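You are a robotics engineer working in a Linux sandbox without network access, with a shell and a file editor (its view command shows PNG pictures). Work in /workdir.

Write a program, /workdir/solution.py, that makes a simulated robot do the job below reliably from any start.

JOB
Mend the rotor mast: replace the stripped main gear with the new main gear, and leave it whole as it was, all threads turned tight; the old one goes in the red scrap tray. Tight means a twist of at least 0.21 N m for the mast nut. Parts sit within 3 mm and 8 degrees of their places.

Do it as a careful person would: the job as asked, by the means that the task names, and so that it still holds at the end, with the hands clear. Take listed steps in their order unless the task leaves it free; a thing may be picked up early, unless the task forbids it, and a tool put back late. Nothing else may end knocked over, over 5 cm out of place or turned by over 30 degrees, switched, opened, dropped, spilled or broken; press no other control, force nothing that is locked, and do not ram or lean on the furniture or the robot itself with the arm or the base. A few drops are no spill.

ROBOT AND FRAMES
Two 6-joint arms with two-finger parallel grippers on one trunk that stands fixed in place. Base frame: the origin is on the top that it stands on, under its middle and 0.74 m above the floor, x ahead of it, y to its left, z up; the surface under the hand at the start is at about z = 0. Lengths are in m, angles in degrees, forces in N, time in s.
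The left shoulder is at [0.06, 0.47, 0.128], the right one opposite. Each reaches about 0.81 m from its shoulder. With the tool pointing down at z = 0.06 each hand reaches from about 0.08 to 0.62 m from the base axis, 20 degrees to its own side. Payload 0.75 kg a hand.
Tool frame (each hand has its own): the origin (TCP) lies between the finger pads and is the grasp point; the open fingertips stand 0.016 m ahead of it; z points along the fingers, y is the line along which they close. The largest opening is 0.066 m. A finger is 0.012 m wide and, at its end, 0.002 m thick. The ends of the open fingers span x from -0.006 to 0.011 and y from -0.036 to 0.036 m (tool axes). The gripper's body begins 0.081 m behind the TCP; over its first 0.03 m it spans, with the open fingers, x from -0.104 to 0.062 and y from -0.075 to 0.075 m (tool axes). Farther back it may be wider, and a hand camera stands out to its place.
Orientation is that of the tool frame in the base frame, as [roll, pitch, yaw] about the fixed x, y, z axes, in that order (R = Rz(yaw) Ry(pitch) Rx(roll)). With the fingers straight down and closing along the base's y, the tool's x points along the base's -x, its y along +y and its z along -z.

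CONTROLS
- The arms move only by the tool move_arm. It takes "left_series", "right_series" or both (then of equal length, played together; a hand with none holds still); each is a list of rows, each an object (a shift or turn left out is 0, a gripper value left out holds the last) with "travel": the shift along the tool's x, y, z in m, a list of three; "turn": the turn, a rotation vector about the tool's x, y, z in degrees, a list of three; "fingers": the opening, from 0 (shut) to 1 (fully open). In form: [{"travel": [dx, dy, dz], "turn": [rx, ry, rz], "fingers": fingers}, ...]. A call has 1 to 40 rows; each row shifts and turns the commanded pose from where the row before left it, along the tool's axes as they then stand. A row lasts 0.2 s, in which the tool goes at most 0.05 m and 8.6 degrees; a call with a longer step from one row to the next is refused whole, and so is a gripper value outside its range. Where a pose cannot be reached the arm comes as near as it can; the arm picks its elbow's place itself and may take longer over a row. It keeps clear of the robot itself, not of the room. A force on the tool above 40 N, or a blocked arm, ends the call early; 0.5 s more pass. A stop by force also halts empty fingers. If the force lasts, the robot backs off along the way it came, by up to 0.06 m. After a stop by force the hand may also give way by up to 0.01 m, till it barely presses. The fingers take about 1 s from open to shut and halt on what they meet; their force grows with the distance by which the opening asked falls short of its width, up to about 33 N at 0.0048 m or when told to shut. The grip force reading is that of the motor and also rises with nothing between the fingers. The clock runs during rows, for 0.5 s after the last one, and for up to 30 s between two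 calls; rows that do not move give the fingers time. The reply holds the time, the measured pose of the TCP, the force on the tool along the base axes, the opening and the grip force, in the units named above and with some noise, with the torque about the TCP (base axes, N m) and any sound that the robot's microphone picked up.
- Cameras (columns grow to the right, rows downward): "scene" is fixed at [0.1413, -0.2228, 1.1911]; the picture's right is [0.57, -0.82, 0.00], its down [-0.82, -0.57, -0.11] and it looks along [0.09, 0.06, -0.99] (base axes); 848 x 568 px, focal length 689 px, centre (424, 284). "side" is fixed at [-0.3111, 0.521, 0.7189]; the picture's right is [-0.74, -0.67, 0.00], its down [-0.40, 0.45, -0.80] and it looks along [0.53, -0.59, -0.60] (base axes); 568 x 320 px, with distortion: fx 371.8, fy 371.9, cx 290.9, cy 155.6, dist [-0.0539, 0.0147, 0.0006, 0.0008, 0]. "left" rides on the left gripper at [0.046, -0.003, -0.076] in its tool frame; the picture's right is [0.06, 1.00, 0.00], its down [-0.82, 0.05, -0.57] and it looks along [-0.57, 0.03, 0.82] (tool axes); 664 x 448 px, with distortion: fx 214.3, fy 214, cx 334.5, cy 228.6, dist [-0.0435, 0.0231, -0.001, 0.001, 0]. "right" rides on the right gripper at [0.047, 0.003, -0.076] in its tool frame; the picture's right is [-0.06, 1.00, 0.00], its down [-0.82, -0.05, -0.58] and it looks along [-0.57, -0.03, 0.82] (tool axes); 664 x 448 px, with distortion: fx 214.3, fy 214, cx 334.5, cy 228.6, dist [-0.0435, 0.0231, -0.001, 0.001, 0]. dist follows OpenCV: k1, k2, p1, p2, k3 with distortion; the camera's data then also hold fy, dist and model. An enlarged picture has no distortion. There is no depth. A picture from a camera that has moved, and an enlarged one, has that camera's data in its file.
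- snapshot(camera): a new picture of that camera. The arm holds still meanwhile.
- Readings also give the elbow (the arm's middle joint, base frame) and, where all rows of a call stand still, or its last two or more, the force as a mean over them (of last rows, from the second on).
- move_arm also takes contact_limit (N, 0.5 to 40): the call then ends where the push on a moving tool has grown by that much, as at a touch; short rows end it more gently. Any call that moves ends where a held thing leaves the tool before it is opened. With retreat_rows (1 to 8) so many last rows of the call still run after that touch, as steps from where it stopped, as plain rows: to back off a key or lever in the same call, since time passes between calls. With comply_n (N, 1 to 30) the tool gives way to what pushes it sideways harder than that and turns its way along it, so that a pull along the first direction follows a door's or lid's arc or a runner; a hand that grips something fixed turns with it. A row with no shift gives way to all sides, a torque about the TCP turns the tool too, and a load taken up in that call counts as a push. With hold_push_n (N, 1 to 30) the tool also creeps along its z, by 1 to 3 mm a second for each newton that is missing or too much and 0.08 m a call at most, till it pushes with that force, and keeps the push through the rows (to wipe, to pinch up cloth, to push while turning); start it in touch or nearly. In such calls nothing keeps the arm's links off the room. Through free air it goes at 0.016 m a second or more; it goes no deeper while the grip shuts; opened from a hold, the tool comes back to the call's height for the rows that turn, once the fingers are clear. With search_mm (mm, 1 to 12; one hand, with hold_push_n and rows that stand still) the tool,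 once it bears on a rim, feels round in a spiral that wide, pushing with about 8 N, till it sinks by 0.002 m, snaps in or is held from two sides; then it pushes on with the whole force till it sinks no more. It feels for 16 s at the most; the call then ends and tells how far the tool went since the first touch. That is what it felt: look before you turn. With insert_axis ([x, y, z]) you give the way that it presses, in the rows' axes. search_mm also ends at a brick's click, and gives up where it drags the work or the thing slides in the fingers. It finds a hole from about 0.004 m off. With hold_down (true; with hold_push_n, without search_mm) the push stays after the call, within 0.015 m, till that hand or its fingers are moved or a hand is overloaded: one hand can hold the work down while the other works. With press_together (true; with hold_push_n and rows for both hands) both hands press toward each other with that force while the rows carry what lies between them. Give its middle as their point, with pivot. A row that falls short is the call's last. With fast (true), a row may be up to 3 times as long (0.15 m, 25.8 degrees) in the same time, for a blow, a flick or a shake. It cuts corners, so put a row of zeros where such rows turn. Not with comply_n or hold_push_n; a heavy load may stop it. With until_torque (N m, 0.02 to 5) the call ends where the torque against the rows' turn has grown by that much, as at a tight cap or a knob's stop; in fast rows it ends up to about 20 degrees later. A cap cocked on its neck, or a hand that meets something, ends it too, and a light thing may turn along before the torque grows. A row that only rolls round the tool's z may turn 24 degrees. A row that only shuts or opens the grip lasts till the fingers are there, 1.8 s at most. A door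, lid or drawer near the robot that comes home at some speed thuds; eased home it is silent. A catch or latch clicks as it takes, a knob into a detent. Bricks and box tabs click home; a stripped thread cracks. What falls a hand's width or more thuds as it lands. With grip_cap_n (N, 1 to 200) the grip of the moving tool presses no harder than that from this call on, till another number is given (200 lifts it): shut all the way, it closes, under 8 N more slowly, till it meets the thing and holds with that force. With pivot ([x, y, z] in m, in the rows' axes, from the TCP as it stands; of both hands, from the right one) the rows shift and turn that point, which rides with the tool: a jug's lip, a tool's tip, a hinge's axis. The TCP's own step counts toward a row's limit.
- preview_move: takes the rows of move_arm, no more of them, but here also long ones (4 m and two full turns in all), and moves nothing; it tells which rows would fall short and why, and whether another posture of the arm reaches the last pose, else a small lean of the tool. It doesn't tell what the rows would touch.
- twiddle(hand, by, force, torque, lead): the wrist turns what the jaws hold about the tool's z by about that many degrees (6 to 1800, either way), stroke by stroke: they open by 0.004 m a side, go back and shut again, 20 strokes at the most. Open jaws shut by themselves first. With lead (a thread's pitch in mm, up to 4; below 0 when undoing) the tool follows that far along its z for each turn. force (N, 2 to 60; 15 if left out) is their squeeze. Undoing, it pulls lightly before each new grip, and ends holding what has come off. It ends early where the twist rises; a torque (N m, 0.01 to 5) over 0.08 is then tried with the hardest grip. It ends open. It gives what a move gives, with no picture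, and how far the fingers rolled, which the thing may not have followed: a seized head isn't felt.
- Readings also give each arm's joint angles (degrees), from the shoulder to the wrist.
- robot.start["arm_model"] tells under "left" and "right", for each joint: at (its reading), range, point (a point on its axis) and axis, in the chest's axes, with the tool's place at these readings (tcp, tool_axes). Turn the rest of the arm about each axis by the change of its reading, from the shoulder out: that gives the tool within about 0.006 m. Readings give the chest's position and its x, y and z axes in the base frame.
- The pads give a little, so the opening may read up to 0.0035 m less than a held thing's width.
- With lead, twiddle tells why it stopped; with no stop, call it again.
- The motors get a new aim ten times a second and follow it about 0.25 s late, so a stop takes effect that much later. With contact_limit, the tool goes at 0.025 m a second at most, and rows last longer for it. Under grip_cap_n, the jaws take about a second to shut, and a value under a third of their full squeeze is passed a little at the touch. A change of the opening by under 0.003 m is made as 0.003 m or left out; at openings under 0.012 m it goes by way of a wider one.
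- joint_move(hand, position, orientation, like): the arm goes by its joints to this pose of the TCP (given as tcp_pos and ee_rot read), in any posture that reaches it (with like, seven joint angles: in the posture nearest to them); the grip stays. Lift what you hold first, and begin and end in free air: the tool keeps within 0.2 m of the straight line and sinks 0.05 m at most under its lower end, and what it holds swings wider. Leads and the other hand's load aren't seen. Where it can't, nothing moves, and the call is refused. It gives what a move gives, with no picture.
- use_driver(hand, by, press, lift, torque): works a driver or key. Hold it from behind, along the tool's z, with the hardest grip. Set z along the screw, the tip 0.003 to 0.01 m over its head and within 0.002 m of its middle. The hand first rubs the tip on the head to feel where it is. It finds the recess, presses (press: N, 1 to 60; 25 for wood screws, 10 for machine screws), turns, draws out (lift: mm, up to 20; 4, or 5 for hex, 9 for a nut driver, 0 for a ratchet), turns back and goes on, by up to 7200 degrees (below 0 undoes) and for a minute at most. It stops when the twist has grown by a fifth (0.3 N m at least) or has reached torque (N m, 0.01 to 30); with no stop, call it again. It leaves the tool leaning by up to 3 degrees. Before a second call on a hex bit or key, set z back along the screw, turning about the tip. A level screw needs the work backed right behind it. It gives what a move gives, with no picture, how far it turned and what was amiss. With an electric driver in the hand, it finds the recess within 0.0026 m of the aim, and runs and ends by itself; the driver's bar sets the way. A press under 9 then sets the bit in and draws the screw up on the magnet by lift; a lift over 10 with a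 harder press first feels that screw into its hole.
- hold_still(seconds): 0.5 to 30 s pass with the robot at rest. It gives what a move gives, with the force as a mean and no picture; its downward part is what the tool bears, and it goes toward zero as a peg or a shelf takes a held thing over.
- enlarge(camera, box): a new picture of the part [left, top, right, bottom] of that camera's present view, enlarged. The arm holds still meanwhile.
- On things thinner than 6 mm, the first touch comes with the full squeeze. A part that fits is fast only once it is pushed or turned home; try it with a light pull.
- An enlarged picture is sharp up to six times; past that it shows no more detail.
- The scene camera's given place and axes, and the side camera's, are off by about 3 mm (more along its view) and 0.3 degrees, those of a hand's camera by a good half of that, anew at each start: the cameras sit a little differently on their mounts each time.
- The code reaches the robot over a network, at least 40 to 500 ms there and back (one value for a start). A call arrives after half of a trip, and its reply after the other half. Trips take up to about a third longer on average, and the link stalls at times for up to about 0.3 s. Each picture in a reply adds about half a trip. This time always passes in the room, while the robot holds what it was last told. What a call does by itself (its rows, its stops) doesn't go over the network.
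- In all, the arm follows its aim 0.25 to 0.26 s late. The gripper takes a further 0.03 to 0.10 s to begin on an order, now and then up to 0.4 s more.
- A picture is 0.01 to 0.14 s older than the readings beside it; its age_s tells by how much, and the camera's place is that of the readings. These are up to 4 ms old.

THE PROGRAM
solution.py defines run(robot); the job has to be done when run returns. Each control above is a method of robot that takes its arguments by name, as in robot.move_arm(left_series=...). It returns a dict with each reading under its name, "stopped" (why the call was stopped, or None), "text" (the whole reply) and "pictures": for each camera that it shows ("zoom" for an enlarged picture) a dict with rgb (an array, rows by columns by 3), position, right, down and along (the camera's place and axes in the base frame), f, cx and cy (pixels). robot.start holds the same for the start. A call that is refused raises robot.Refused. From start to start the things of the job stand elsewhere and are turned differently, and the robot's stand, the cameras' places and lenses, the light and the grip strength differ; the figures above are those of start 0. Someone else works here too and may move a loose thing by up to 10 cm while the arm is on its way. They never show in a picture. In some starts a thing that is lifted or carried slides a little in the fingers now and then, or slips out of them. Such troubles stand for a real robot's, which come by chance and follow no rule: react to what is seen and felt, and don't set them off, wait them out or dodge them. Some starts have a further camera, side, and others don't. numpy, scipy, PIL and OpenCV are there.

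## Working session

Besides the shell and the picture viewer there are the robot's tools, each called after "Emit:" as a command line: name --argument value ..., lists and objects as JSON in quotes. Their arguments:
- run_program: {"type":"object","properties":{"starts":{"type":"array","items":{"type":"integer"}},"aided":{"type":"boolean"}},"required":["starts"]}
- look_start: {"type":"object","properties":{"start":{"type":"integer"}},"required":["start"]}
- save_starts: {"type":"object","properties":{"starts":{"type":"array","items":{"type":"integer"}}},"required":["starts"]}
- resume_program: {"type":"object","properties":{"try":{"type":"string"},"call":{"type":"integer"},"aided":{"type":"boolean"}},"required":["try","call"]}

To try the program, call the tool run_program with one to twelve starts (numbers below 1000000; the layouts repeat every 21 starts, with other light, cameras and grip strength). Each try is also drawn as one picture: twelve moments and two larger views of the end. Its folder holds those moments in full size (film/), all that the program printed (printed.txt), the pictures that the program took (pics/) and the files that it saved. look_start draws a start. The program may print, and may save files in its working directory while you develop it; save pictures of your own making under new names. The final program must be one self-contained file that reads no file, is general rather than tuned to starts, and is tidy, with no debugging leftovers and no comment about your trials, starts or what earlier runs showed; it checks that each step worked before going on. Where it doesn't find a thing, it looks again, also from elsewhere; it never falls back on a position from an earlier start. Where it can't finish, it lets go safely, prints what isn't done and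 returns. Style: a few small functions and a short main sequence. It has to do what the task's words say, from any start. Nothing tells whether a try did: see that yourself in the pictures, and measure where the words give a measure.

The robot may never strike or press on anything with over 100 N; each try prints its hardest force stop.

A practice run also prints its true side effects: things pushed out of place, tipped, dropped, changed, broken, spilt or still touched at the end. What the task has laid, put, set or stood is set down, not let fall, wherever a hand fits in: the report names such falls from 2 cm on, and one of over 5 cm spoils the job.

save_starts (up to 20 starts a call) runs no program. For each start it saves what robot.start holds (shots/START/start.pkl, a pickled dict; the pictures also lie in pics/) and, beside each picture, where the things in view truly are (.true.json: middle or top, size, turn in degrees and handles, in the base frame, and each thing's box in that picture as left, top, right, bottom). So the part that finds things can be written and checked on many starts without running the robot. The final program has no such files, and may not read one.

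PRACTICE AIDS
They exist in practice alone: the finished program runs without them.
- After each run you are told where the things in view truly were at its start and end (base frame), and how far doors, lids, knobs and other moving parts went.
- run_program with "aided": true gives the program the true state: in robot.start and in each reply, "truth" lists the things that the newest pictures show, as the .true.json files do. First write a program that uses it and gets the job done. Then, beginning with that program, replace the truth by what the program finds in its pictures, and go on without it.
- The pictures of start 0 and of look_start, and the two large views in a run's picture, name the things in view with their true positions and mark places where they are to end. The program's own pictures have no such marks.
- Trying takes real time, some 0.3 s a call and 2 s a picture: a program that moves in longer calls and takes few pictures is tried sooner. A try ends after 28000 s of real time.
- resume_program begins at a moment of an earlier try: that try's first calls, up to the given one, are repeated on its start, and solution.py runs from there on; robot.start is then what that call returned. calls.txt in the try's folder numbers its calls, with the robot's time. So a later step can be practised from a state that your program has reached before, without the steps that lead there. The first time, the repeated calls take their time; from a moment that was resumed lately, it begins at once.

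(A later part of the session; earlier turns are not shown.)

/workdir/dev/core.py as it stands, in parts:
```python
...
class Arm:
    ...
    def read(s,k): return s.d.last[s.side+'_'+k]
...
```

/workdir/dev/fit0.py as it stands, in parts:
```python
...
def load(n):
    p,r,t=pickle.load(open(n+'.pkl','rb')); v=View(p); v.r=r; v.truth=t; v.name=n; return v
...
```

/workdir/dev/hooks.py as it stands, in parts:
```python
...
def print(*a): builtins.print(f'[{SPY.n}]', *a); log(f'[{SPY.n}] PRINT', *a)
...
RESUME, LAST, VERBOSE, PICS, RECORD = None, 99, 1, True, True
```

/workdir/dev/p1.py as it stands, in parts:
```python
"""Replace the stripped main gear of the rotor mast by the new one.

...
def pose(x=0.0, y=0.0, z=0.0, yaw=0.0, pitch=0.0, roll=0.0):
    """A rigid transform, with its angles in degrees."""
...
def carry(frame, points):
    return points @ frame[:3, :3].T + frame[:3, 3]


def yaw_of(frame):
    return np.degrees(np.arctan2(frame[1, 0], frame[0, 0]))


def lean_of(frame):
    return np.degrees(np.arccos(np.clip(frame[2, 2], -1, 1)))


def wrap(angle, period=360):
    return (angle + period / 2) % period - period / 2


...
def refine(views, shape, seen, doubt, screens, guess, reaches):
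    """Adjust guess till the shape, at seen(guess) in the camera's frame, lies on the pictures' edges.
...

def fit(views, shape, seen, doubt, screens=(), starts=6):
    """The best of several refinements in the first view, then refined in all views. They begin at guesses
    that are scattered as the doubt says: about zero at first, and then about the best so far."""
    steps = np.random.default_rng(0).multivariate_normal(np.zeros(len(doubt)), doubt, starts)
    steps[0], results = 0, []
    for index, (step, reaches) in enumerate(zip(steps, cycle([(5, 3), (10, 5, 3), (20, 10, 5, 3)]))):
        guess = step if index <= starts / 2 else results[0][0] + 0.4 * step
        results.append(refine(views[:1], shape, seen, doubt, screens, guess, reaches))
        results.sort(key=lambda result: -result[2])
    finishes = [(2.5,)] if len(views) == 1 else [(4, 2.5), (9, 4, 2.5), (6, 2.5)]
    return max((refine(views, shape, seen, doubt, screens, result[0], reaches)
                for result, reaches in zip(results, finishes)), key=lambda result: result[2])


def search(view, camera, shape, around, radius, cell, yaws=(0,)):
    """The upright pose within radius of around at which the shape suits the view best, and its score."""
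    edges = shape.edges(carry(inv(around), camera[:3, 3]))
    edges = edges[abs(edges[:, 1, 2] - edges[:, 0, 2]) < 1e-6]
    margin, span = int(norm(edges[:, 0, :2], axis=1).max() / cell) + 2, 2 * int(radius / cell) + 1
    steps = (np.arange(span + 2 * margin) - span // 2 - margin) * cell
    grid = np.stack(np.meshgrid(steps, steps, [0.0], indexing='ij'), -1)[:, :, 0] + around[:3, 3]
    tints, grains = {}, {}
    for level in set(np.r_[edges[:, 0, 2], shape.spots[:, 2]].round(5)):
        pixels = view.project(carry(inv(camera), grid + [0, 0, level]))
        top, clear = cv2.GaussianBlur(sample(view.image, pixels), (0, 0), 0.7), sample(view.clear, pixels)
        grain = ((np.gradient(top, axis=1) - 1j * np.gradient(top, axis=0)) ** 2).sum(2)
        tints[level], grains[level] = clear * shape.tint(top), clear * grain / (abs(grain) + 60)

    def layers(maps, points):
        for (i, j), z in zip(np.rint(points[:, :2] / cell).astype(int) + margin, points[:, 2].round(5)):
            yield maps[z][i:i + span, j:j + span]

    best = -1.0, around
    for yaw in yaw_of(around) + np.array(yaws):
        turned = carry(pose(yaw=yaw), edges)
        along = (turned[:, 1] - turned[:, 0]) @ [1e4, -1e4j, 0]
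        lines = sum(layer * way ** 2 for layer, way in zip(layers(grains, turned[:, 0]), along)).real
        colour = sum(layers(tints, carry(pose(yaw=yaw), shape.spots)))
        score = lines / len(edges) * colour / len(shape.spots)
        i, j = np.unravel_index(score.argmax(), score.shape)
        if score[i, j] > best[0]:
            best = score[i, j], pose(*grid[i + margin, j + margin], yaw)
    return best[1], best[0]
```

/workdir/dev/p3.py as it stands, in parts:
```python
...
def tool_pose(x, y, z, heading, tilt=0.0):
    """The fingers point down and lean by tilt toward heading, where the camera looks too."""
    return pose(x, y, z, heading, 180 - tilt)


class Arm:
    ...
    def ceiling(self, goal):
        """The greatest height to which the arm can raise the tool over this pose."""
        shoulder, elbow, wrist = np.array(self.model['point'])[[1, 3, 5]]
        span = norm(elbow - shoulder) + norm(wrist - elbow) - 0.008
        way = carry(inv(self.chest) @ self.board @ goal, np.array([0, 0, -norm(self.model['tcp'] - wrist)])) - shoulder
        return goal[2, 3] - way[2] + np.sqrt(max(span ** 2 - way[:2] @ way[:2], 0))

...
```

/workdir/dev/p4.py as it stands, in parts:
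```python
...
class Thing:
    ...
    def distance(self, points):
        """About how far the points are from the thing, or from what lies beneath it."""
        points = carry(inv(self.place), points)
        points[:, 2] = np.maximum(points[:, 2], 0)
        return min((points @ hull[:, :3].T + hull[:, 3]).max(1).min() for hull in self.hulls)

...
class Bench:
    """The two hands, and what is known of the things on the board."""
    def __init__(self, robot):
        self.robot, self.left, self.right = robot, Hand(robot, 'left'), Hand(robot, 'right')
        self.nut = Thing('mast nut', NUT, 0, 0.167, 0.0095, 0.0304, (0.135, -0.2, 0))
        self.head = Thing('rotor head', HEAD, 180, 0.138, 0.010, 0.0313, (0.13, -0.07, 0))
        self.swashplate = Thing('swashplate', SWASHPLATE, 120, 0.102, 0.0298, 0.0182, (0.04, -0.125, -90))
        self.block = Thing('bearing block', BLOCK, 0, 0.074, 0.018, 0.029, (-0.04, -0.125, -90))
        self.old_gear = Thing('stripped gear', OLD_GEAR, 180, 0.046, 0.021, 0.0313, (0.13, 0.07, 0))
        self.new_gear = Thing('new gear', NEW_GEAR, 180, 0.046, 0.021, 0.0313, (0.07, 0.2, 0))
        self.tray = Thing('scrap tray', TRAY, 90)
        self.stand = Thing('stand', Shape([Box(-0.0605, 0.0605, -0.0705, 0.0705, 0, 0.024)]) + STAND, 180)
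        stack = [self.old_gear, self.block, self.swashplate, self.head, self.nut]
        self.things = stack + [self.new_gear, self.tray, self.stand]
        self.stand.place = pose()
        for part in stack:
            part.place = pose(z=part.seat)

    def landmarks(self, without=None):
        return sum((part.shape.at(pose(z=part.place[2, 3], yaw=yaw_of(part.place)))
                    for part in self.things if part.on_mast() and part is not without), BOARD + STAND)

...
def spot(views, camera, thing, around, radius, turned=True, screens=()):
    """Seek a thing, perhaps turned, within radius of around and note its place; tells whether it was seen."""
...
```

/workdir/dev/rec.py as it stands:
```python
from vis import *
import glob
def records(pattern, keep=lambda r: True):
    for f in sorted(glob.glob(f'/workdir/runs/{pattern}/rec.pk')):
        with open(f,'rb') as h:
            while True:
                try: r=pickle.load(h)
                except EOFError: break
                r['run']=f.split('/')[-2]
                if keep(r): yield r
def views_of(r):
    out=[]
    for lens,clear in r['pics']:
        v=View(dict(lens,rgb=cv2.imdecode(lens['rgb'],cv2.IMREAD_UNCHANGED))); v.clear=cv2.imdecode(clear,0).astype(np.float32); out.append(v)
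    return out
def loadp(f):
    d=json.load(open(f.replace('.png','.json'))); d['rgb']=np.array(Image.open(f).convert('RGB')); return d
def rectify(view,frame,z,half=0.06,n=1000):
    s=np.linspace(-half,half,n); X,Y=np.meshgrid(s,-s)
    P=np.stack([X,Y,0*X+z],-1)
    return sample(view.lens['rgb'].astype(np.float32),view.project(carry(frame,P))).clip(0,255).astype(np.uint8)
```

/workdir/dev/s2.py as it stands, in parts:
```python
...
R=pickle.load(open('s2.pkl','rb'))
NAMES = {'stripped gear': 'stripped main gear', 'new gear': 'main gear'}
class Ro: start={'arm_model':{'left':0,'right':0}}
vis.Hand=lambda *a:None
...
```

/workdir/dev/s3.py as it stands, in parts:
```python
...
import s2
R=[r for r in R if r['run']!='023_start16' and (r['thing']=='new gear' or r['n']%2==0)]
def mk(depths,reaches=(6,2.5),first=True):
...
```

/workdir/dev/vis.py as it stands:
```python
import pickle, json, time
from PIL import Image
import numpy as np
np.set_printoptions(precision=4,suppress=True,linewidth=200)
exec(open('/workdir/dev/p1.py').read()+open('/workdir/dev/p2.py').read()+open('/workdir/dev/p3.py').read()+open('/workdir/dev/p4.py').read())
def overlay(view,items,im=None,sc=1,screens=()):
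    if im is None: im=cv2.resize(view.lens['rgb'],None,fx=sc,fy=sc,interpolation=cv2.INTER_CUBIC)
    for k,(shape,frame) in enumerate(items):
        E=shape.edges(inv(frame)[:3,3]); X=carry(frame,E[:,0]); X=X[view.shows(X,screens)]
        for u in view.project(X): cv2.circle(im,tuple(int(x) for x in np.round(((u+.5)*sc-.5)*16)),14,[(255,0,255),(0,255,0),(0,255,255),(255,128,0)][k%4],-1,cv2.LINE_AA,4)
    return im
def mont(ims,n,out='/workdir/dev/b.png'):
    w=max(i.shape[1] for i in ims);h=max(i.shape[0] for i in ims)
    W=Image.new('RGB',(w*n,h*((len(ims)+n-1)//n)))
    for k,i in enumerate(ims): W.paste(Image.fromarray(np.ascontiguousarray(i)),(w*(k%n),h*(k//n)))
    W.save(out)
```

```bash
cd /workdir/dev; python - <<'E'
p=open('p1.py').read()
old=p[p.index('def fit('):p.index('def search(')]
new='''def fit(views, shape, seen, doubt, screens=(), starts=6):
    """The best of many refinements, which begin at guesses that are scattered as the doubt says: about zero at
    first, and then about the best so far. Further views then sharpen the best ones and settle their distance."""
    def ranked(results):
        return sorted(results, key=lambda result: -result[2])

    def attempt(guess, reaches, views=views):
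        return refine(views, shape, seen, doubt, screens, guess, reaches)

    steps = np.random.default_rng(0).multivariate_normal(np.zeros(len(doubt)), doubt, starts)
    steps[0], results = 0, []
    for index, (step, reaches) in enumerate(zip(steps, cycle([(5, 3), (10, 5, 3), (20, 10, 5, 3)]))):
        guess = step if index <= starts / 2 else results[0][0] + 0.4 * step
        results = ranked(results + [attempt(guess, reaches, views[:1])])
    if len(views) == 1:
        return attempt(results[0][0], [2.5])
    results = ranked(attempt(result[0], (reach, 4, 2.5)) for result, reach in zip(results, (4, 9, 6)))
    best = results[0][0] * [1, 1, 1, 0, 0, 1]
    away = np.array([norm(seen(best + 1e-4 * unit)[:3, 3]) - norm(seen(best)[:3, 3]) for unit in np.eye(6)]) / 1e-4
    return ranked(results + [attempt(best + way * away, (9, 4, 2.5)) for way in np.linspace(-0.006, 0.009, 6)])[0]


'''
open('p1.py','w').write(p.replace(old,new))
E
cat > s5.py <<'E'
from rec import *
import collections,sys,vis
NAMES = {'stripped gear': 'stripped main gear', 'new gear': 'main gear'}
HALF = {'mast nut': .007, 'rotor head': .0145, 'swashplate': .018, 'bearing block': .014, 'stripped gear': .014, 'new gear': .014, 'scrap tray': .0125}
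class R: start={'arm_model':{'left':0,'right':0}}
vis.Hand=lambda *a:None
if sys.argv[2]=='old':
    p=open('old/v028/p1.py').read(); exec(p[p.index('def fit('):p.index('def search(')],vars(vis))
_f=vis.fit; LAST=[0]
def g(*a,**k):
    r=_f(*a,**k); LAST[0]=r[2]; return r
vis.fit=g
B=Bench(R); T={t.name:t for t in B.things}
res=collections.defaultdict(list)
for r in records(sys.argv[1],lambda r:r['radius']<0.02 and (r['thing']!='mast nut' or r['radius']>.007 or r['n']%4==0)):
    t=r['truth'].get(NAMES.get(r['thing'],r['thing']))
    if not t or abs(np.array(t['centre'][:2])-r['site']-r['around'][:2,3]).max()>.015: continue
    V=views_of(r); th=T[r['thing']]
    for k,v in r['places'].items(): getattr(B,k).place=v
    far=r['camera'][2,3]>.25
    ok=vis.spot(V,r['camera'],th,r['around'],r['radius'],far,[(B.landmarks(th),inv(r['camera']))])
    key=(r['thing'],r['radius'])
    if not ok: print('fail',r['run'],r['n'],key); continue
    c=carry(th.place,np.array([-.004*(th.name=='swashplate'),0,HALF[th.name]]))+[*r['site'],0]
    res[key].append(np.r_[(c-t['centre'])*1000,wrap(yaw_of(th.place)-t['yaw']-90,th.period) if th.period else 0,lean_of(th.place)-t['tilt'],LAST[0]])
for k,v in sorted(res.items()):
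    v=np.array(v); print(k,len(v),'rms',np.sqrt((v[:,:5]**2).mean(0)).round(2),'max',abs(v[:,:5]).max(0).round(1),'sup',v[:,5].mean().round(3),v[:,5].min().round(2))
E
export OMP_NUM_THREADS=1; (python s5.py '030_*' old > o1.txt & python s5.py '030_*' new > o2.txt; wait); cat o1.txt; echo; cat o2.txt
```

```text
('bearing block', 0.006) 38 rms [0.18 0.38 1.2  0.   0.08] max [0.5 0.8 1.6 0.  0.1] sup 0.839 0.76
('bearing block', 0.01) 13 rms [0.37 0.38 1.01 0.   0.28] max [0.8 0.6 1.4 0.  0.5] sup 0.84 0.78
('mast nut', 0.006) 49 rms [0.36 0.39 0.62 0.   0.05] max [0.6 1.2 1.3 0.  0.1] sup 0.795 0.68
('mast nut', 0.01) 12 rms [0.34 0.65 0.68 0.   0.27] max [0.6 1.3 1.3 0.  0.4] sup 0.769 0.58
('new gear', 0.006) 12 rms [0.41 0.84 0.87 0.4  0.09] max [0.8 1.7 1.1 0.8 0.2] sup 0.625 0.54
('new gear', 0.01) 25 rms [0.63 1.36 1.06 0.73 0.77] max [2.3 4.9 2.9 1.3 1.9] sup 0.616 0.42
('rotor head', 0.006) 48 rms [0.41 0.42 1.11 0.14 0.17] max [1.2 1.4 2.6 0.4 0.3] sup 0.717 0.62
('rotor head', 0.01) 13 rms [0.21 0.32 1.21 0.21 0.67] max [0.4 0.5 2.  0.5 1.9] sup 0.696 0.63
('stripped gear', 0.006) 24 rms [0.26 0.42 0.77 1.81 0.1 ] max [0.6 1.2 1.4 2.6 0.3] sup 0.619 0.53
('swashplate', 0.006) 36 rms [0.22 0.33 0.49 3.14 0.18] max [0.7 0.8 1.1 8.1 0.3] sup 0.763 0.71
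('swashplate', 0.01) 15 rms [0.52 0.45 1.12 0.32 0.49] max [1.1 0.8 1.6 0.7 0.7] sup 0.714 0.68

('bearing block', 0.006) 38 rms [0.18 0.38 1.2  0.   0.08] max [0.5 0.7 1.6 0.  0.1] sup 0.84 0.77
('bearing block', 0.01) 13 rms [0.37 0.38 1.   0.   0.29] max [0.8 0.6 1.4 0.  0.5] sup 0.841 0.78
('mast nut', 0.006) 49 rms [0.36 0.39 0.62 0.   0.05] max [0.6 1.2 1.3 0.  0.1] sup 0.797 0.69
('mast nut', 0.01) 12 rms [0.38 0.65 0.9  0.   0.28] max [0.7 1.3 2.4 0.  0.4] sup 0.772 0.57
('new gear', 0.006) 12 rms [0.41 0.83 0.9  0.45 0.1 ] max [0.8 1.7 1.1 0.8 0.2] sup 0.627 0.55
('new gear', 0.01) 25 rms [0.57 1.   0.73 0.68 0.34] max [2.3 4.1 1.8 1.2 1.1] sup 0.635 0.45
('rotor head', 0.006) 48 rms [0.41 0.4  1.08 0.13 0.17] max [1.2 1.4 2.5 0.4 0.3] sup 0.718 0.62
('rotor head', 0.01) 13 rms [0.21 0.32 1.21 0.21 0.67] max [0.4 0.5 2.  0.5 1.9] sup 0.696 0.63
('stripped gear', 0.006) 24 rms [0.26 0.42 0.76 1.8  0.07] max [0.6 1.1 1.4 2.6 0.1] sup 0.621 0.54
('swashplate', 0.006) 36 rms [0.23 0.32 0.47 3.07 0.2 ] max [0.7 0.8 1.2 8.1 0.3] sup 0.766 0.71
('swashplate', 0.01) 15 rms [0.47 0.46 0.97 0.38 0.6 ] max [1.1 0.8 1.6 0.7 0.9] sup 0.719 0.68
```

```bash
cd /workdir/runs; for d in 030_* 023_*; do echo $d $(grep -e 'spot swashplate True' -e 'hold True swashplate' $d/log.txt | python3 -c "
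import sys,re
for l in sys.stdin:
    y=float(re.search(r'\] y(-?[0-9.]+)',l).group(1)); m=re.search(r'ty(-?[0-9.]+)',l)
    k='H' if 'hold' in l else 'M' if 'r0.006' in l else 'n' if 'r0.01 ' in l else 'f'
    print(k+('%.0f'%((y-float(m.group(1))+60)%120-60) if m else '?'),end=' ')
"); done
```

```text
030_start100 M-8 M-0 H-2 f0 n0 H-0 M0
030_start101 M-3 M-0 H-2 f0 n0 H0 M-1
030_start102 M-8 M-2 H-2 f-0 n-0 f-0 n-0 f-0 n0 H-0 M-0
030_start103 M0 M1 H-0 f1 n0 H-0 M1
030_start104 M0 M-0 H-1 f-0 n-0 H0 M0
030_start105 M0 M1 H0 f0 n0 H-0 M1
030_start106 M5 M-0 H0 f0 n0 H0 M-0
030_start107 M0 M1 H1 f-0 n-0 H0 M-1
030_start108 M3 M1 H-0 f0 n0 H0 M0
030_start109 M0 M-0 H0 f0 n0 H0 M-0
030_start110 M-7 M-0 H-2 f0 n0 H0 M-0
030_start111 M-8 M-2 H-2 f0 f1 n1 H-1 f1 n0 H0 M0
023_start12 M-0 M1 H-0 f-0 n0 H0 M-0
023_start13 M-6 M-0 H-1 f-0 n-0 H-0 M-0
023_start14 M1 M-0 H-0 f0 n0 H1 M1
023_start16 M-1 M-0 H0 f0 n0 H-0 M-0
023_start18 M-0 M-0 H-0 f0 f-0 n0 f-0 n-0 H0 H0 H-0 M0
023_start22 M-1 M-0 H0 f-0 n0 H-0 M1
023_start24 M-0 M-0 H-1 f0 n0 H-0 H0 M-1
023_start25 M-0 M-0 H0 f-0 n0 H0 M1
023_start28 M0 M-0 H-2 f0 n0 H-0 M1
023_start31 M0 M-0 H-1 f-0 n0 H0 M0
023_start36 M-0 M1 H-2 f0 n-0 H0 M0
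023_start50 M0 M-0 H0 f-0 n0 H-0 M-0
```

```bash
cd /workdir/dev; cat > r1.py <<'E'
from rec import *
class Rob: pass
Rob.start=pickle.load(open('/workdir/runs/030_start100/start.pk','rb'))
B=Bench(Rob)
for x,y in ((.27,-.08),(.27,-.03),(.27,.02),(.27,-.13),(.27,-.18),(.32,-.08),(.22,-.08)):
    B.left.board=B.right.board=pose(x,y)
    print(x,y,'R upright %.3f'%B.right.ceiling(tool_pose(0,0,.2,90)),'R32 %.3f'%B.right.ceiling(tool_pose(0,0,.2,62,32)),'L32 %.3f'%B.left.ceiling(tool_pose(0,0,.2,-69,32)),'L42 %.3f'%B.left.ceiling(tool_pose(0,0,.2,-69,42)),
     'R stage32 %.3f'%B.right.ceiling(tool_pose(.07,.2,.05,62,32)),'R stage32 (0,.14) %.3f'%B.right.ceiling(tool_pose(0,.14,.05,62,32)),'L (0,.14) %.3f'%B.left.ceiling(tool_pose(0,.14,.05,-60)))
E
python r1.py; for s in 0 7 15 19; do python - <<E
import pickle,numpy as np
d=pickle.load(open('/workdir/shots/$s/start.pkl','rb')); print($s,d['chest position'],np.round(d['arm_model']['left']['point'][1],3),np.round(d['arm_model']['right']['point'][1],3))
E
done
```

```text
0.27 -0.08 R upright 0.330 R32 0.453 L32 0.311 L42 0.367 R stage32 0.199 R stage32 (0,.14) 0.335 L (0,.14) 0.310
0.27 -0.03 R upright 0.275 R32 0.419 L32 0.367 L42 0.416 R stage32 0.035 R stage32 (0,.14) 0.267 L (0,.14) 0.357
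0.27 0.02 R upright 0.199 R32 0.377 L32 0.411 L42 0.454 R stage32 -0.041 R stage32 (0,.14) 0.168 L (0,.14) 0.395
0.27 -0.13 R upright 0.373 R32 0.479 L32 0.236 L42 0.304 R stage32 0.283 R stage32 (0,.14) 0.386 L (0,.14) 0.247
0.27 -0.18 R upright 0.407 R32 0.500 L32 0.114 L42 0.215 R stage32 0.342 R stage32 (0,.14) 0.426 L (0,.14) 0.159
0.32 -0.08 R upright 0.300 R32 0.433 L32 0.282 L42 0.343 R stage32 0.139 R stage32 (0,.14) 0.309 L (0,.14) 0.277
0.22 -0.08 R upright 0.352 R32 0.466 L32 0.332 L42 0.385 R stage32 0.239 R stage32 (0,.14) 0.352 L (0,.14) 0.333
0 [-0.0001, -0.0, 0.1278] [0.06 0.47 0.  ] [ 0.06 -0.47  0.  ]
7 [0.0, 0.0001, 0.128] [0.06 0.47 0.  ] [ 0.06 -0.47  0.  ]
15 [-0.0002, 0.0, 0.128] [0.06 0.47 0.  ] [ 0.06 -0.47  0.  ]
19 [0.0002, 0.0003, 0.128] [0.06 0.47 0.  ] [ 0.06 -0.47  0.  ]
```

```bash
cd /workdir/dev && cat build.sh && ./build.sh final && wc -l ../solution.py && awk 'length>120' ../solution.py | wc -l && grep -n -E "open\(|pickle|json|VERBOSE|truth|imwrite|np\.save|np\.load" ../solution.py; diff <(cat old/v028/p1.py) p1.py
```

```text
#!/bin/bash
# build.sh final | build.sh dev 'python lines'
cd /workdir/dev
if [ "$1" = final ]; then cat p1.py p2.py p3.py p4.py > ../solution.py; else (cat p1.py p2.py p3.py p4.py hooks.py; echo "$2") > ../solution.py; fi
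python -c "import ast;ast.parse(open('/workdir/solution.py').read())"
1114 ../solution.py
0
260,261c260,267
<     """The best of several refinements in the first view, then refined in all views. They begin at guesses
<     that are scattered as the doubt says: about zero at first, and then about the best so far."""
---
>     """The best of many refinements, which begin at guesses that are scattered as the doubt says: about zero at
>     first, and then about the best so far. Further views then sharpen the best ones and settle their distance."""
>     def ranked(results):
>         return sorted(results, key=lambda result: -result[2])
> 
>     def attempt(guess, reaches, views=views):
>         return refine(views, shape, seen, doubt, screens, guess, reaches)
> 
266,270c272,278
<         results.append(refine(views[:1], shape, seen, doubt, screens, guess, reaches))
<         results.sort(key=lambda result: -result[2])
<     finishes = [(2.5,)] if len(views) == 1 else [(4, 2.5), (9, 4, 2.5), (6, 2.5)]
<     return max((refine(views, shape, seen, doubt, screens, result[0], reaches)
<                 for result, reaches in zip(results, finishes)), key=lambda result: result[2])
---
>         results = ranked(results + [attempt(guess, reaches, views[:1])])
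>     if len(views) == 1:
>         return attempt(results[0][0], [2.5])
>     results = ranked(attempt(result[0], (reach, 4, 2.5)) for result, reach in zip(results, (4, 9, 6)))
>     best = results[0][0] * [1, 1, 1, 0, 0, 1]
>     away = np.array([norm(seen(best + 1e-4 * unit)[:3, 3]) - norm(seen(best)[:3, 3]) for unit in np.eye(6)]) / 1e-4
>     return ranked(results + [attempt(best + way * away, (9, 4, 2.5)) for way in np.linspace(-0.006, 0.009, 6)])[0]
```

Emit:
run_program --starts '[200,201,202,203,204,205,206,207,208,209,210,211]' --aided false

```text
start 200: the program ran to its end; ended at 779 s after 478 calls; force stops 0; side effects: none; picture: runs/031_start200/film.png
truly, at the start (base frame, m): main gear middle [0.188, 0.206, 0.023], turned -154.0 degrees; bearing block middle [0.27, -0.08, 0.088], turned -90.0 degrees; swashplate middle [0.266, -0.08, 0.12], turned -90.0 degrees; rotor head middle [0.27, -0.08, 0.152], turned -90.0 degrees; mast nut middle [0.27, -0.08, 0.174], turned -90.0 degrees; stripped main gear middle [0.27, -0.08, 0.06], turned -90.0 degrees; red scrap tray inside top [0.285, -0.33, 0.014], turned -90.0 degrees; scrap tray middle [0.285, -0.33, 0.023], turned -90.0 degrees; blue tool box lid middle [0.623, 0.355, 0.27], turned to -0.0 degrees (shut 0.0, open 100.0); mast stand middle [0.27, -0.08, 0.093], turned -90.0 degrees; rotor project board middle [0.325, -0.08, 0.01], turned -90.0 degrees; rotor leaflet middle [0.594, -0.408, 0.133], turned -84.0 degrees; blue tool box middle [0.63, 0.352, 0.115], turned 65.0 degrees
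truly, at the end (base frame, m): main gear middle [0.27, -0.081, 0.06], turned -90.0 degrees; bearing block middle [0.27, -0.081, 0.088], turned -90.0 degrees; swashplate middle [0.266, -0.081, 0.12], turned -90.0 degrees; rotor head middle [0.27, -0.081, 0.152], turned -90.0 degrees; mast nut middle [0.27, -0.081, 0.174], turned -91.0 degrees; stripped main gear middle [0.286, -0.328, 0.028], turned -91.0 degrees; red scrap tray inside top [0.285, -0.33, 0.014], turned -90.0 degrees; scrap tray middle [0.285, -0.33, 0.023], turned -90.0 degrees; blue tool box lid middle [0.623, 0.355, 0.27], turned to -0.0 degrees (shut 0.0, open 100.0); rotor leaflet middle [0.594, -0.408, 0.133], turned -84.0 degrees; blue tool box middle [0.63, 0.352, 0.115], turned 65.0 degrees; wing rib middle [0.076, -0.355, -0.096], turned -90.0 degrees; mast stand middle [0.27, -0.081, 0.093], turned -90.0 degrees
truly, parts that move: blue tool box lid turns from 0 (shut) to 100 (open) degrees: -0 at the start, -0 to -0 on the way, -0 at the end

start 201: the program ran to its end; ended at 692 s after 442 calls; force stops 0; side effects: none; picture: runs/031_start201/film.png
truly, at the start (base frame, m): main gear middle [0.231, 0.144, 0.024], turned -115.0 degrees; bearing block middle [0.27, -0.08, 0.088], turned -90.0 degrees; swashplate middle [0.266, -0.08, 0.12], turned -90.0 degrees; rotor head middle [0.27, -0.08, 0.152], turned -90.0 degrees; mast nut middle [0.27, -0.08, 0.174], turned -90.0 degrees; stripped main gear middle [0.27, -0.08, 0.06], turned -90.0 degrees; red scrap tray inside top [0.285, -0.33, 0.014], turned -90.0 degrees; blue tool box lid middle [0.623, 0.355, 0.27], turned to -0.0 degrees (shut 0.0, open 100.0); scrap tray middle [0.285, -0.33,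 0.023], turned -90.0 degrees; mast stand middle [0.27, -0.08, 0.093], turned -90.0 degrees; blue tool box middle [0.63, 0.352, 0.115], turned 65.0 degrees; rotor project board middle [0.325, -0.08, 0.01], turned -90.0 degrees; rotor leaflet middle [0.609, -0.366, 0.133], turned -89.0 degrees
truly, at the end (base frame, m): main gear middle [0.27, -0.08, 0.06], turned -90.0 degrees; bearing block middle [0.271, -0.08, 0.088], turned -90.0 degrees; swashplate middle [0.267, -0.08, 0.12], turned -90.0 degrees; rotor head middle [0.27, -0.081, 0.153], turned -90.0 degrees; mast nut middle [0.37, -0.192, 0.017], turned 46.0 degrees; stripped main gear middle [0.287, -0.328, 0.028], turned -91.0 degrees; red scrap tray inside top [0.285, -0.33, 0.014], turned -90.0 degrees; rotor leaflet middle [0.741, -0.371, 0.133], turned -96.0 degrees; blue tool box lid middle [0.623, 0.355, 0.27], turned to -0.0 degrees (shut 0.0, open 100.0); blue tool box middle [0.63, 0.352, 0.115], turned 65.0 degrees; camera gimbal middle [1.031, -0.434, 0.049], turned 110.0 degrees; scrap tray middle [0.285, -0.33, 0.023], turned -90.0 degrees; clear storage box middle [1.085, -0.365, 0.143], turned 90.0 degrees; rotor project board middle [0.325, -0.08, 0.01], turned -90.0 degrees
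truly, parts that move: blue tool box lid turns from 0 (shut) to 100 (open) degrees: -0 at the start, -0 to -0 on the way, -0 at the end
the mast nut is not where it was
the mast nut is not where it was
the right arm does not get to its goal
the right arm does not get to its goal
the right arm does not get to its goal
the right arm does not get to its goal
not done: start the nut, tighten the nut

start 202: the program ran to its end; ended at 858 s after 500 calls; force stops 0; side effects: none; picture: runs/031_start202/film.png
truly, at the start (base frame, m): main gear middle [0.287, 0.22, 0.024], turned 71.0 degrees; bearing block middle [0.27, -0.08, 0.088], turned -90.0 degrees; swashplate middle [0.266, -0.08, 0.12], turned -90.0 degrees; rotor head middle [0.27, -0.08, 0.152], turned -90.0 degrees; mast nut middle [0.27, -0.08, 0.174], turned -90.0 degrees; stripped main gear middle [0.27, -0.08, 0.06], turned -90.0 degrees; red scrap tray inside top [0.285, -0.33, 0.014], turned -90.0 degrees; scrap tray middle [0.285, -0.33, 0.023], turned -90.0 degrees; blue tool box lid middle [0.623, 0.355, 0.27], turned to -0.0 degrees (shut 0.0, open 100.0); mast stand middle [0.27, -0.08, 0.093], turned -90.0 degrees; rotor project board middle [0.325, -0.08, 0.01], turned -90.0 degrees; rotor leaflet middle [0.58, -0.409, 0.133], turned -88.0 degrees; blue tool box middle [0.63, 0.352, 0.115], turned 65.0 degrees
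truly, at the end (base frame, m): main gear middle [0.27, -0.081, 0.06], turned 90.0 degrees; bearing block middle [0.27, -0.081, 0.088], turned -90.0 degrees; swashplate middle [0.267, -0.08, 0.12], turned -90.0 degrees; rotor head middle [0.27, -0.08, 0.152], turned -90.0 degrees; mast nut middle [0.27, -0.08, 0.174], turned -113.0 degrees; stripped main gear middle [0.289, -0.324, 0.028], turned -90.0 degrees; red scrap tray inside top [0.285, -0.33, 0.014], turned -90.0 degrees; scrap tray middle [0.285, -0.33, 0.023], turned -90.0 degrees; rotor leaflet middle [0.58, -0.409, 0.133], turned -88.0 degrees; blue tool box lid middle [0.623, 0.355, 0.27], turned to -0.0 degrees (shut 0.0, open 100.0); blue tool box middle [0.63, 0.352, 0.115], turned 65.0 degrees; mast stand middle [0.27, -0.08, 0.093], turned -90.0 degrees
truly, parts that move: blue tool box lid turns from 0 (shut) to 100 (open) degrees: -0 at the start, -0 to -0 on the way, -0 at the end
the bearing block is not where it was

start 203: the program ran to its end; ended at 760 s after 469 calls; force stops 0; side effects: none; picture: runs/031_start203/film.png
truly, at the start (base frame, m): main gear middle [0.228, 0.168, 0.024], turned 48.0 degrees; bearing block middle [0.27, -0.08, 0.088], turned -90.0 degrees; swashplate middle [0.266, -0.08, 0.12], turned -90.0 degrees; rotor head middle [0.27, -0.08, 0.152], turned -90.0 degrees; mast nut middle [0.27, -0.08, 0.174], turned -90.0 degrees; stripped main gear middle [0.27, -0.08, 0.06], turned -90.0 degrees; red scrap tray inside top [0.285, -0.33, 0.014], turned -90.0 degrees; scrap tray middle [0.285, -0.33, 0.023], turned -90.0 degrees; blue tool box lid middle [0.623, 0.355, 0.27], turned to -0.0 degrees (shut 0.0, open 100.0); mast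 stand middle [0.27, -0.08, 0.093], turned -90.0 degrees; rotor project board middle [0.325, -0.08, 0.01], turned -90.0 degrees; rotor leaflet middle [0.606, -0.386, 0.133], turned -91.0 degrees; blue tool box middle [0.631, 0.352, 0.115], turned 65.0 degrees
truly, at the end (base frame, m): main gear middle [0.27, -0.08, 0.06], turned 90.0 degrees; bearing block middle [0.27, -0.08, 0.088], turned -97.0 degrees; swashplate middle [0.266, -0.079, 0.12], turned -90.0 degrees; rotor head middle [0.271, -0.08, 0.152], turned -90.0 degrees; mast nut middle [0.27, -0.08, 0.174], turned -140.0 degrees; stripped main gear middle [0.286, -0.326, 0.028], turned -90.0 degrees; red scrap tray inside top [0.285, -0.33, 0.014], turned -90.0 degrees; scrap tray middle [0.285, -0.33, 0.023], turned -90.0 degrees; blue tool box lid middle [0.623, 0.355, 0.27], turned to -0.0 degrees (shut 0.0, open 100.0); rotor leaflet middle [0.606, -0.386, 0.133], turned -91.0 degrees; blue tool box middle [0.631, 0.352, 0.115], turned 65.0 degrees
truly, parts that move: blue tool box lid turns from 0 (shut) to 100 (open) degrees: -0 at the start, -0 to -0 on the way, -0 at the end

start 204: the program ran to its end; ended at 778 s after 475 calls; force stops 0; side effects: none; picture: runs/031_start204/film.png
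truly, at the start (base frame, m): main gear middle [0.321, 0.178, 0.024], turned 168.0 degrees; bearing block middle [0.27, -0.03, 0.088], turned -90.0 degrees; swashplate middle [0.266, -0.03, 0.12], turned -90.0 degrees; rotor head middle [0.27, -0.03, 0.152], turned -90.0 degrees; mast nut middle [0.27, -0.03, 0.174], turned -90.0 degrees; stripped main gear middle [0.27, -0.03, 0.06], turned -90.0 degrees; red scrap tray inside top [0.285, -0.28, 0.014], turned -90.0 degrees; blue tool box lid middle [0.623, 0.405, 0.27], turned to -0.0 degrees (shut 0.0, open 100.0); scrap tray middle [0.285, -0.28, 0.023], turned -90.0 degrees; blue tool box middle [0.631, 0.402, 0.115], turned 65.0 degrees; mast stand middle [0.27, -0.03, 0.093], turned -90.0 degrees; rotor project board middle [0.325, -0.03, 0.01], turned -90.0 degrees; rotor leaflet middle [0.567, -0.391, 0.133], turned -90.0 degrees
truly, at the end (base frame, m): main gear middle [0.27, -0.031, 0.06], turned 91.0 degrees; bearing block middle [0.27, -0.031, 0.088], turned -90.0 degrees; swashplate middle [0.266, -0.03, 0.12], turned -90.0 degrees; rotor head middle [0.27, -0.03, 0.152], turned -90.0 degrees; mast nut middle [0.27, -0.031, 0.174], turned -133.0 degrees; stripped main gear middle [0.287, -0.275, 0.028], turned -90.0 degrees; red scrap tray inside top [0.285, -0.28, 0.014], turned -90.0 degrees; scrap tray middle [0.285, -0.28, 0.023], turned -90.0 degrees; rotor leaflet middle [0.567, -0.391, 0.133], turned -90.0 degrees; blue tool box lid middle [0.623, 0.405, 0.27], turned to -0.0 degrees (shut 0.0, open 100.0); blue tool box middle [0.631, 0.402, 0.115], turned 65.0 degrees
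truly, parts that move: blue tool box lid turns from 0 (shut) to 100 (open) degrees: -0 at the start, -0 to -0 on the way, -0 at the end

start 205: the program ran to its end; ended at 804 s after 473 calls; force stops 0; side effects: none; picture: runs/031_start205/film.png
truly, at the start (base frame, m): main gear middle [0.3, 0.149, 0.024], turned -25.0 degrees; bearing block middle [0.27, -0.08, 0.088], turned -90.0 degrees; swashplate middle [0.266, -0.08, 0.12], turned -90.0 degrees; rotor head middle [0.27, -0.08, 0.152], turned -90.0 degrees; mast nut middle [0.27, -0.08, 0.174], turned -90.0 degrees; stripped main gear middle [0.27, -0.08, 0.06], turned -90.0 degrees; red scrap tray inside top [0.285, -0.33, 0.014], turned -90.0 degrees; blue tool box lid middle [0.623, 0.355, 0.27], turned to -0.0 degrees (shut 0.0, open 100.0); scrap tray middle [0.285, -0.33, 0.023], turned -90.0 degrees; blue tool box middle [0.631, 0.352, 0.115], turned 65.0 degrees; mast stand middle [0.27, -0.08, 0.093], turned -90.0 degrees; rotor project board middle [0.325, -0.08, 0.01], turned -90.0 degrees; rotor leaflet middle [0.588, -0.402, 0.133], turned -87.0 degrees
truly, at the end (base frame, m): main gear middle [0.271, -0.081, 0.06], turned -90.0 degrees; bearing block middle [0.27, -0.081, 0.088], turned -90.0 degrees; swashplate middle [0.266, -0.081, 0.12], turned -90.0 degrees; rotor head middle [0.27, -0.081, 0.152], turned -90.0 degrees; mast nut middle [0.27, -0.08, 0.174], turned -104.0 degrees; stripped main gear middle [0.286, -0.324, 0.028], turned -92.0 degrees; red scrap tray inside top [0.285, -0.33, 0.014], turned -90.0 degrees; scrap tray middle [0.285, -0.33, 0.023], turned -90.0 degrees; blue tool box lid middle [0.623, 0.355, 0.27], turned to -0.0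 degrees (shut 0.0, open 100.0); rotor leaflet middle [0.588, -0.402, 0.133], turned -87.0 degrees; blue tool box middle [0.631, 0.352, 0.115], turned 65.0 degrees; mast stand middle [0.27, -0.08, 0.093], turned -90.0 degrees
truly, parts that move: blue tool box lid turns from 0 (shut) to 100 (open) degrees: -0 at the start, -0 to -0 on the way, -0 at the end

start 206: the program ran to its end; ended at 874 s after 476 calls; force stops 0; side effects: none; picture: runs/031_start206/film.png
truly, at the start (base frame, m): main gear middle [0.208, 0.071, 0.024], turned -70.0 degrees; bearing block middle [0.27, -0.08, 0.088], turned -90.0 degrees; swashplate middle [0.266, -0.08, 0.12], turned -90.0 degrees; rotor head middle [0.27, -0.08, 0.152], turned -90.0 degrees; mast nut middle [0.27, -0.08, 0.174], turned -90.0 degrees; stripped main gear middle [0.27, -0.08, 0.06], turned -90.0 degrees; red scrap tray inside top [0.285, -0.33, 0.014], turned -90.0 degrees; scrap tray middle [0.285, -0.33, 0.023], turned -90.0 degrees; blue tool box lid middle [0.623, 0.355, 0.27], turned to -0.0 degrees (shut 0.0, open 100.0); mast stand middle [0.27, -0.08, 0.093], turned -90.0 degrees; rotor leaflet middle [0.594, -0.39, 0.133], turned -95.0 degrees; rotor project board middle [0.325, -0.08, 0.01], turned -90.0 degrees; blue tool box middle [0.63, 0.352, 0.115], turned 65.0 degrees
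truly, at the end (base frame, m): main gear middle [0.271, -0.08, 0.06], turned -90.0 degrees; bearing block middle [0.27, -0.08, 0.088], turned -91.0 degrees; swashplate middle [0.266, -0.081, 0.12], turned -90.0 degrees; rotor head middle [0.27, -0.081, 0.152], turned -90.0 degrees; mast nut middle [0.27, -0.08, 0.174], turned -122.0 degrees; stripped main gear middle [0.288, -0.325, 0.028], turned -91.0 degrees; red scrap tray inside top [0.285, -0.33, 0.014], turned -90.0 degrees; scrap tray middle [0.285, -0.33, 0.023], turned -90.0 degrees; blue tool box lid middle [0.623, 0.355, 0.27], turned to -0.0 degrees (shut 0.0, open 100.0); rotor leaflet middle [0.594, -0.39, 0.133], turned -95.0 degrees; blue tool box middle [0.63, 0.352, 0.115], turned 65.0 degrees; mast stand middle [0.27, -0.08, 0.093], turned -90.0 degrees
truly, parts that move: blue tool box lid turns from 0 (shut) to 100 (open) degrees: -0 at the start, -0 to -0 on the way, -0 at the end

start 207: the program ran to its end; ended at 869 s after 487 calls; force stops 0; side effects: none; picture: runs/031_start207/film.png
truly, at the start (base frame, m): main gear middle [0.211, 0.145, 0.024], turned -74.0 degrees; bearing block middle [0.27, -0.08, 0.088], turned -90.0 degrees; swashplate middle [0.266, -0.08, 0.12], turned -90.0 degrees; rotor head middle [0.27, -0.08, 0.152], turned -90.0 degrees; mast nut middle [0.27, -0.08, 0.174], turned -90.0 degrees; stripped main gear middle [0.27, -0.08, 0.06], turned -90.0 degrees; red scrap tray inside top [0.285, -0.33, 0.014], turned -90.0 degrees; blue tool box lid middle [0.623, 0.355, 0.27], turned to -0.0 degrees (shut 0.0, open 100.0); mast stand middle [0.27, -0.08, 0.093], turned -90.0 degrees; scrap tray middle [0.285, -0.33, 0.023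], turned -90.0 degrees; blue tool box middle [0.63, 0.352, 0.115], turned 65.0 degrees; rotor project board middle [0.325, -0.08, 0.01], turned -90.0 degrees; rotor leaflet middle [0.602, -0.404, 0.133], turned -86.0 degrees
truly, at the end (base frame, m): main gear middle [0.271, -0.08, 0.06], turned -90.0 degrees; bearing block middle [0.271, -0.081, 0.088], turned -90.0 degrees; swashplate middle [0.267, -0.081, 0.12], turned -90.0 degrees; rotor head middle [0.271, -0.079, 0.152], turned -91.0 degrees; mast nut middle [0.27, -0.08, 0.174], turned -118.0 degrees; stripped main gear middle [0.288, -0.326, 0.028], turned -90.0 degrees; red scrap tray inside top [0.285, -0.33, 0.014], turned -90.0 degrees; scrap tray middle [0.285, -0.33, 0.023], turned -90.0 degrees; blue tool box lid middle [0.623, 0.355, 0.27], turned to -0.0 degrees (shut 0.0, open 100.0); rotor leaflet middle [0.602, -0.404, 0.133], turned -86.0 degrees; blue tool box middle [0.63, 0.352, 0.115], turned 65.0 degrees
truly, parts that move: blue tool box lid turns from 0 (shut) to 100 (open) degrees: -0 at the start, -0 to -0 on the way, -0 at the end
the swashplate is not where it was

start 208: the program ran to its end; ended at 877 s after 483 calls; force stops 0; side effects: none; picture: runs/031_start208/film.png
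truly, at the start (base frame, m): main gear middle [0.186, 0.215, 0.023], turned 94.0 degrees; swashplate middle [0.266, -0.08, 0.12], turned -90.0 degrees; rotor head middle [0.27, -0.08, 0.152], turned -90.0 degrees; mast nut middle [0.27, -0.08, 0.174], turned -90.0 degrees; stripped main gear middle [0.27, -0.08, 0.06], turned -90.0 degrees; red scrap tray inside top [0.285, -0.33, 0.014], turned -90.0 degrees; mast stand middle [0.27, -0.08, 0.093], turned -90.0 degrees; scrap tray middle [0.285, -0.33, 0.023], turned -90.0 degrees; rotor project board middle [0.325, -0.08, 0.01], turned -90.0 degrees; blue tool box lid middle [0.623, 0.355, 0.27], turned to -0.0 degrees (shut 0.0, open 100.0); blue tool box middle [0.63, 0.352, 0.115], turned 65.0 degrees; rotor leaflet middle [0.598, -0.389, 0.133], turned -92.0 degrees
truly, at the end (base frame, m): main gear middle [0.27, -0.08, 0.06], turned 90.0 degrees; bearing block middle [0.27, -0.08, 0.088], turned -90.0 degrees; swashplate middle [0.266, -0.08, 0.12], turned -90.0 degrees; rotor head middle [0.27, -0.08, 0.152], turned -91.0 degrees; mast nut middle [0.27, -0.08, 0.174], turned -79.0 degrees; stripped main gear middle [0.287, -0.328, 0.028], turned -90.0 degrees; red scrap tray inside top [0.285, -0.33, 0.014], turned -90.0 degrees; scrap tray middle [0.285, -0.33, 0.023], turned -90.0 degrees; blue tool box lid middle [0.623, 0.355, 0.27], turned to -0.0 degrees (shut 0.0, open 100.0); rotor leaflet middle [0.598, -0.389, 0.133], turned -92.0 degrees; blue tool box middle [0.63, 0.352, 0.115], turned 65.0 degrees; mast stand middle [0.27, -0.08, 0.093], turned -90.0 degrees
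truly, parts that move: blue tool box lid turns from 0 (shut) to 100 (open) degrees: -0 at the start, -0 to -0 on the way, -0 at the end
the mast nut is not where it was

start 209: the program ran to its end; ended at 883 s after 472 calls; force stops 0; side effects: none; picture: runs/031_start209/film.png
truly, at the start (base frame, m): main gear middle [0.26, 0.219, 0.024], turned -130.0 degrees; swashplate middle [0.266, -0.08, 0.12], turned -90.0 degrees; rotor head middle [0.27, -0.08, 0.152], turned -90.0 degrees; mast nut middle [0.27, -0.08, 0.174], turned -90.0 degrees; stripped main gear middle [0.27, -0.08, 0.06], turned -90.0 degrees; red scrap tray inside top [0.285, -0.33, 0.014], turned -90.0 degrees; mast stand middle [0.27, -0.08, 0.093], turned -90.0 degrees; scrap tray middle [0.285, -0.33, 0.023], turned -90.0 degrees; rotor project board middle [0.325, -0.08, 0.01], turned -90.0 degrees; rotor leaflet middle [0.603, -0.378, 0.133], turned -90.0 degrees; blue tool box lid middle [0.623, 0.355, 0.27], turned to -0.0 degrees (shut 0.0, open 100.0)
truly, at the end (base frame, m): main gear middle [0.27, -0.081, 0.06], turned -90.0 degrees; bearing block middle [0.27, -0.081, 0.088], turned -92.0 degrees; swashplate middle [0.266, -0.081, 0.12], turned -90.0 degrees; rotor head middle [0.27, -0.081, 0.152], turned -90.0 degrees; mast nut middle [0.27, -0.08, 0.174], turned -103.0 degrees; stripped main gear middle [0.286, -0.325, 0.028], turned -90.0 degrees; red scrap tray inside top [0.285, -0.33, 0.014], turned -90.0 degrees; scrap tray middle [0.285, -0.33, 0.023], turned -90.0 degrees; blue tool box lid middle [0.623, 0.355, 0.27], turned to -0.0 degrees (shut 0.0, open 100.0); rotor leaflet middle [0.603, -0.378, 0.133], turned -90.0 degrees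; blue tool box middle [0.631, 0.352, 0.115], turned 65.0 degrees; mast stand middle [0.27, -0.08, 0.093], turned -90.0 degrees
truly, parts that move: blue tool box lid turns from 0 (shut) to 100 (open) degrees: -0 at the start, -0 to -0 on the way, -0 at the end

start 210: the program ran to its end; ended at 1004 s after 484 calls; force stops 0; side effects: none; picture: runs/031_start210/film.png
truly, at the start (base frame, m): main gear middle [0.272, 0.258, 0.024], turned -121.0 degrees; bearing block middle [0.27, -0.08, 0.088], turned -90.0 degrees; swashplate middle [0.266, -0.08, 0.12], turned -90.0 degrees; rotor head middle [0.27, -0.08, 0.152], turned -90.0 degrees; mast nut middle [0.27, -0.08, 0.174], turned -90.0 degrees; stripped main gear middle [0.27, -0.08, 0.06], turned -90.0 degrees; red scrap tray inside top [0.285, -0.33, 0.014], turned -90.0 degrees; mast stand middle [0.27, -0.08, 0.093], turned -90.0 degrees; scrap tray middle [0.285, -0.33, 0.023], turned -90.0 degrees; rotor project board middle [0.325, -0.08, 0.01], turned -90.0 degrees; rotor leaflet middle [0.575, -0.415, 0.133], turned -92.0 degrees; blue tool box lid middle [0.623, 0.355, 0.27], turned to -0.0 degrees (shut 0.0, open 100.0)
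truly, at the end (base frame, m): main gear middle [0.271, -0.08, 0.06], turned -90.0 degrees; bearing block middle [0.271, -0.079, 0.088], turned -93.0 degrees; swashplate middle [0.267, -0.08, 0.12], turned -91.0 degrees; rotor head middle [0.271, -0.079, 0.152], turned -90.0 degrees; mast nut middle [0.27, -0.08, 0.174], turned -85.0 degrees; stripped main gear middle [0.288, -0.329, 0.028], turned -91.0 degrees; red scrap tray inside top [0.286, -0.33, 0.014], turned -90.0 degrees; scrap tray middle [0.286, -0.33, 0.023], turned -90.0 degrees; rotor leaflet middle [0.575, -0.415, 0.133], turned -92.0 degrees; blue tool box lid middle [0.623, 0.355, 0.27], turned to -0.0 degrees (shut 0.0, open 100.0); blue tool box middle [0.63, 0.352, 0.115], turned 65.0 degrees
truly, parts that move: blue tool box lid turns from 0 (shut) to 100 (open) degrees: -0 at the start, -0 to -0 on the way, -0 at the end

start 211: the program ran to its end; ended at 829 s after 478 calls; force stops 0; side effects: none; picture: runs/031_start211/film.png
truly, at the start (base frame, m): main gear middle [0.284, 0.22, 0.024], turned 128.0 degrees; bearing block middle [0.27, -0.08, 0.088], turned -90.0 degrees; swashplate middle [0.266, -0.08, 0.12], turned -90.0 degrees; rotor head middle [0.27, -0.08, 0.152], turned -90.0 degrees; mast nut middle [0.27, -0.08, 0.174], turned -90.0 degrees; stripped main gear middle [0.27, -0.08, 0.06], turned -90.0 degrees; red scrap tray inside top [0.285, -0.33, 0.014], turned -90.0 degrees; mast stand middle [0.27, -0.08, 0.093], turned -90.0 degrees; scrap tray middle [0.285, -0.33, 0.023], turned -90.0 degrees; blue tool box lid middle [0.623, 0.355, 0.27], turned to -0.0 degrees (shut 0.0, open 100.0); rotor project board middle [0.325, -0.08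, 0.01], turned -90.0 degrees; blue tool box middle [0.631, 0.352, 0.115], turned 65.0 degrees; rotor leaflet middle [0.568, -0.426, 0.133], turned -90.0 degrees
truly, at the end (base frame, m): main gear middle [0.271, -0.08, 0.06], turned 90.0 degrees; bearing block middle [0.271, -0.08, 0.088], turned -91.0 degrees; swashplate middle [0.266, -0.08, 0.12], turned -90.0 degrees; rotor head middle [0.27, -0.081, 0.152], turned -90.0 degrees; mast nut middle [0.27, -0.08, 0.174], turned -89.0 degrees; stripped main gear middle [0.287, -0.324, 0.028], turned -90.0 degrees; red scrap tray inside top [0.285, -0.33, 0.014], turned -90.0 degrees; scrap tray middle [0.285, -0.33, 0.023], turned -90.0 degrees; rotor leaflet middle [0.568, -0.426, 0.133], turned -90.0 degrees; blue tool box lid middle [0.623, 0.355, 0.27], turned to -0.0 degrees (shut 0.0, open 100.0); blue tool box middle [0.631, 0.352, 0.115], turned 65.0 degrees
truly, parts that move: blue tool box lid turns from 0 (shut) to 100 (open) degrees: -0 at the start, -0 to -0 on the way, -0 at the end
```

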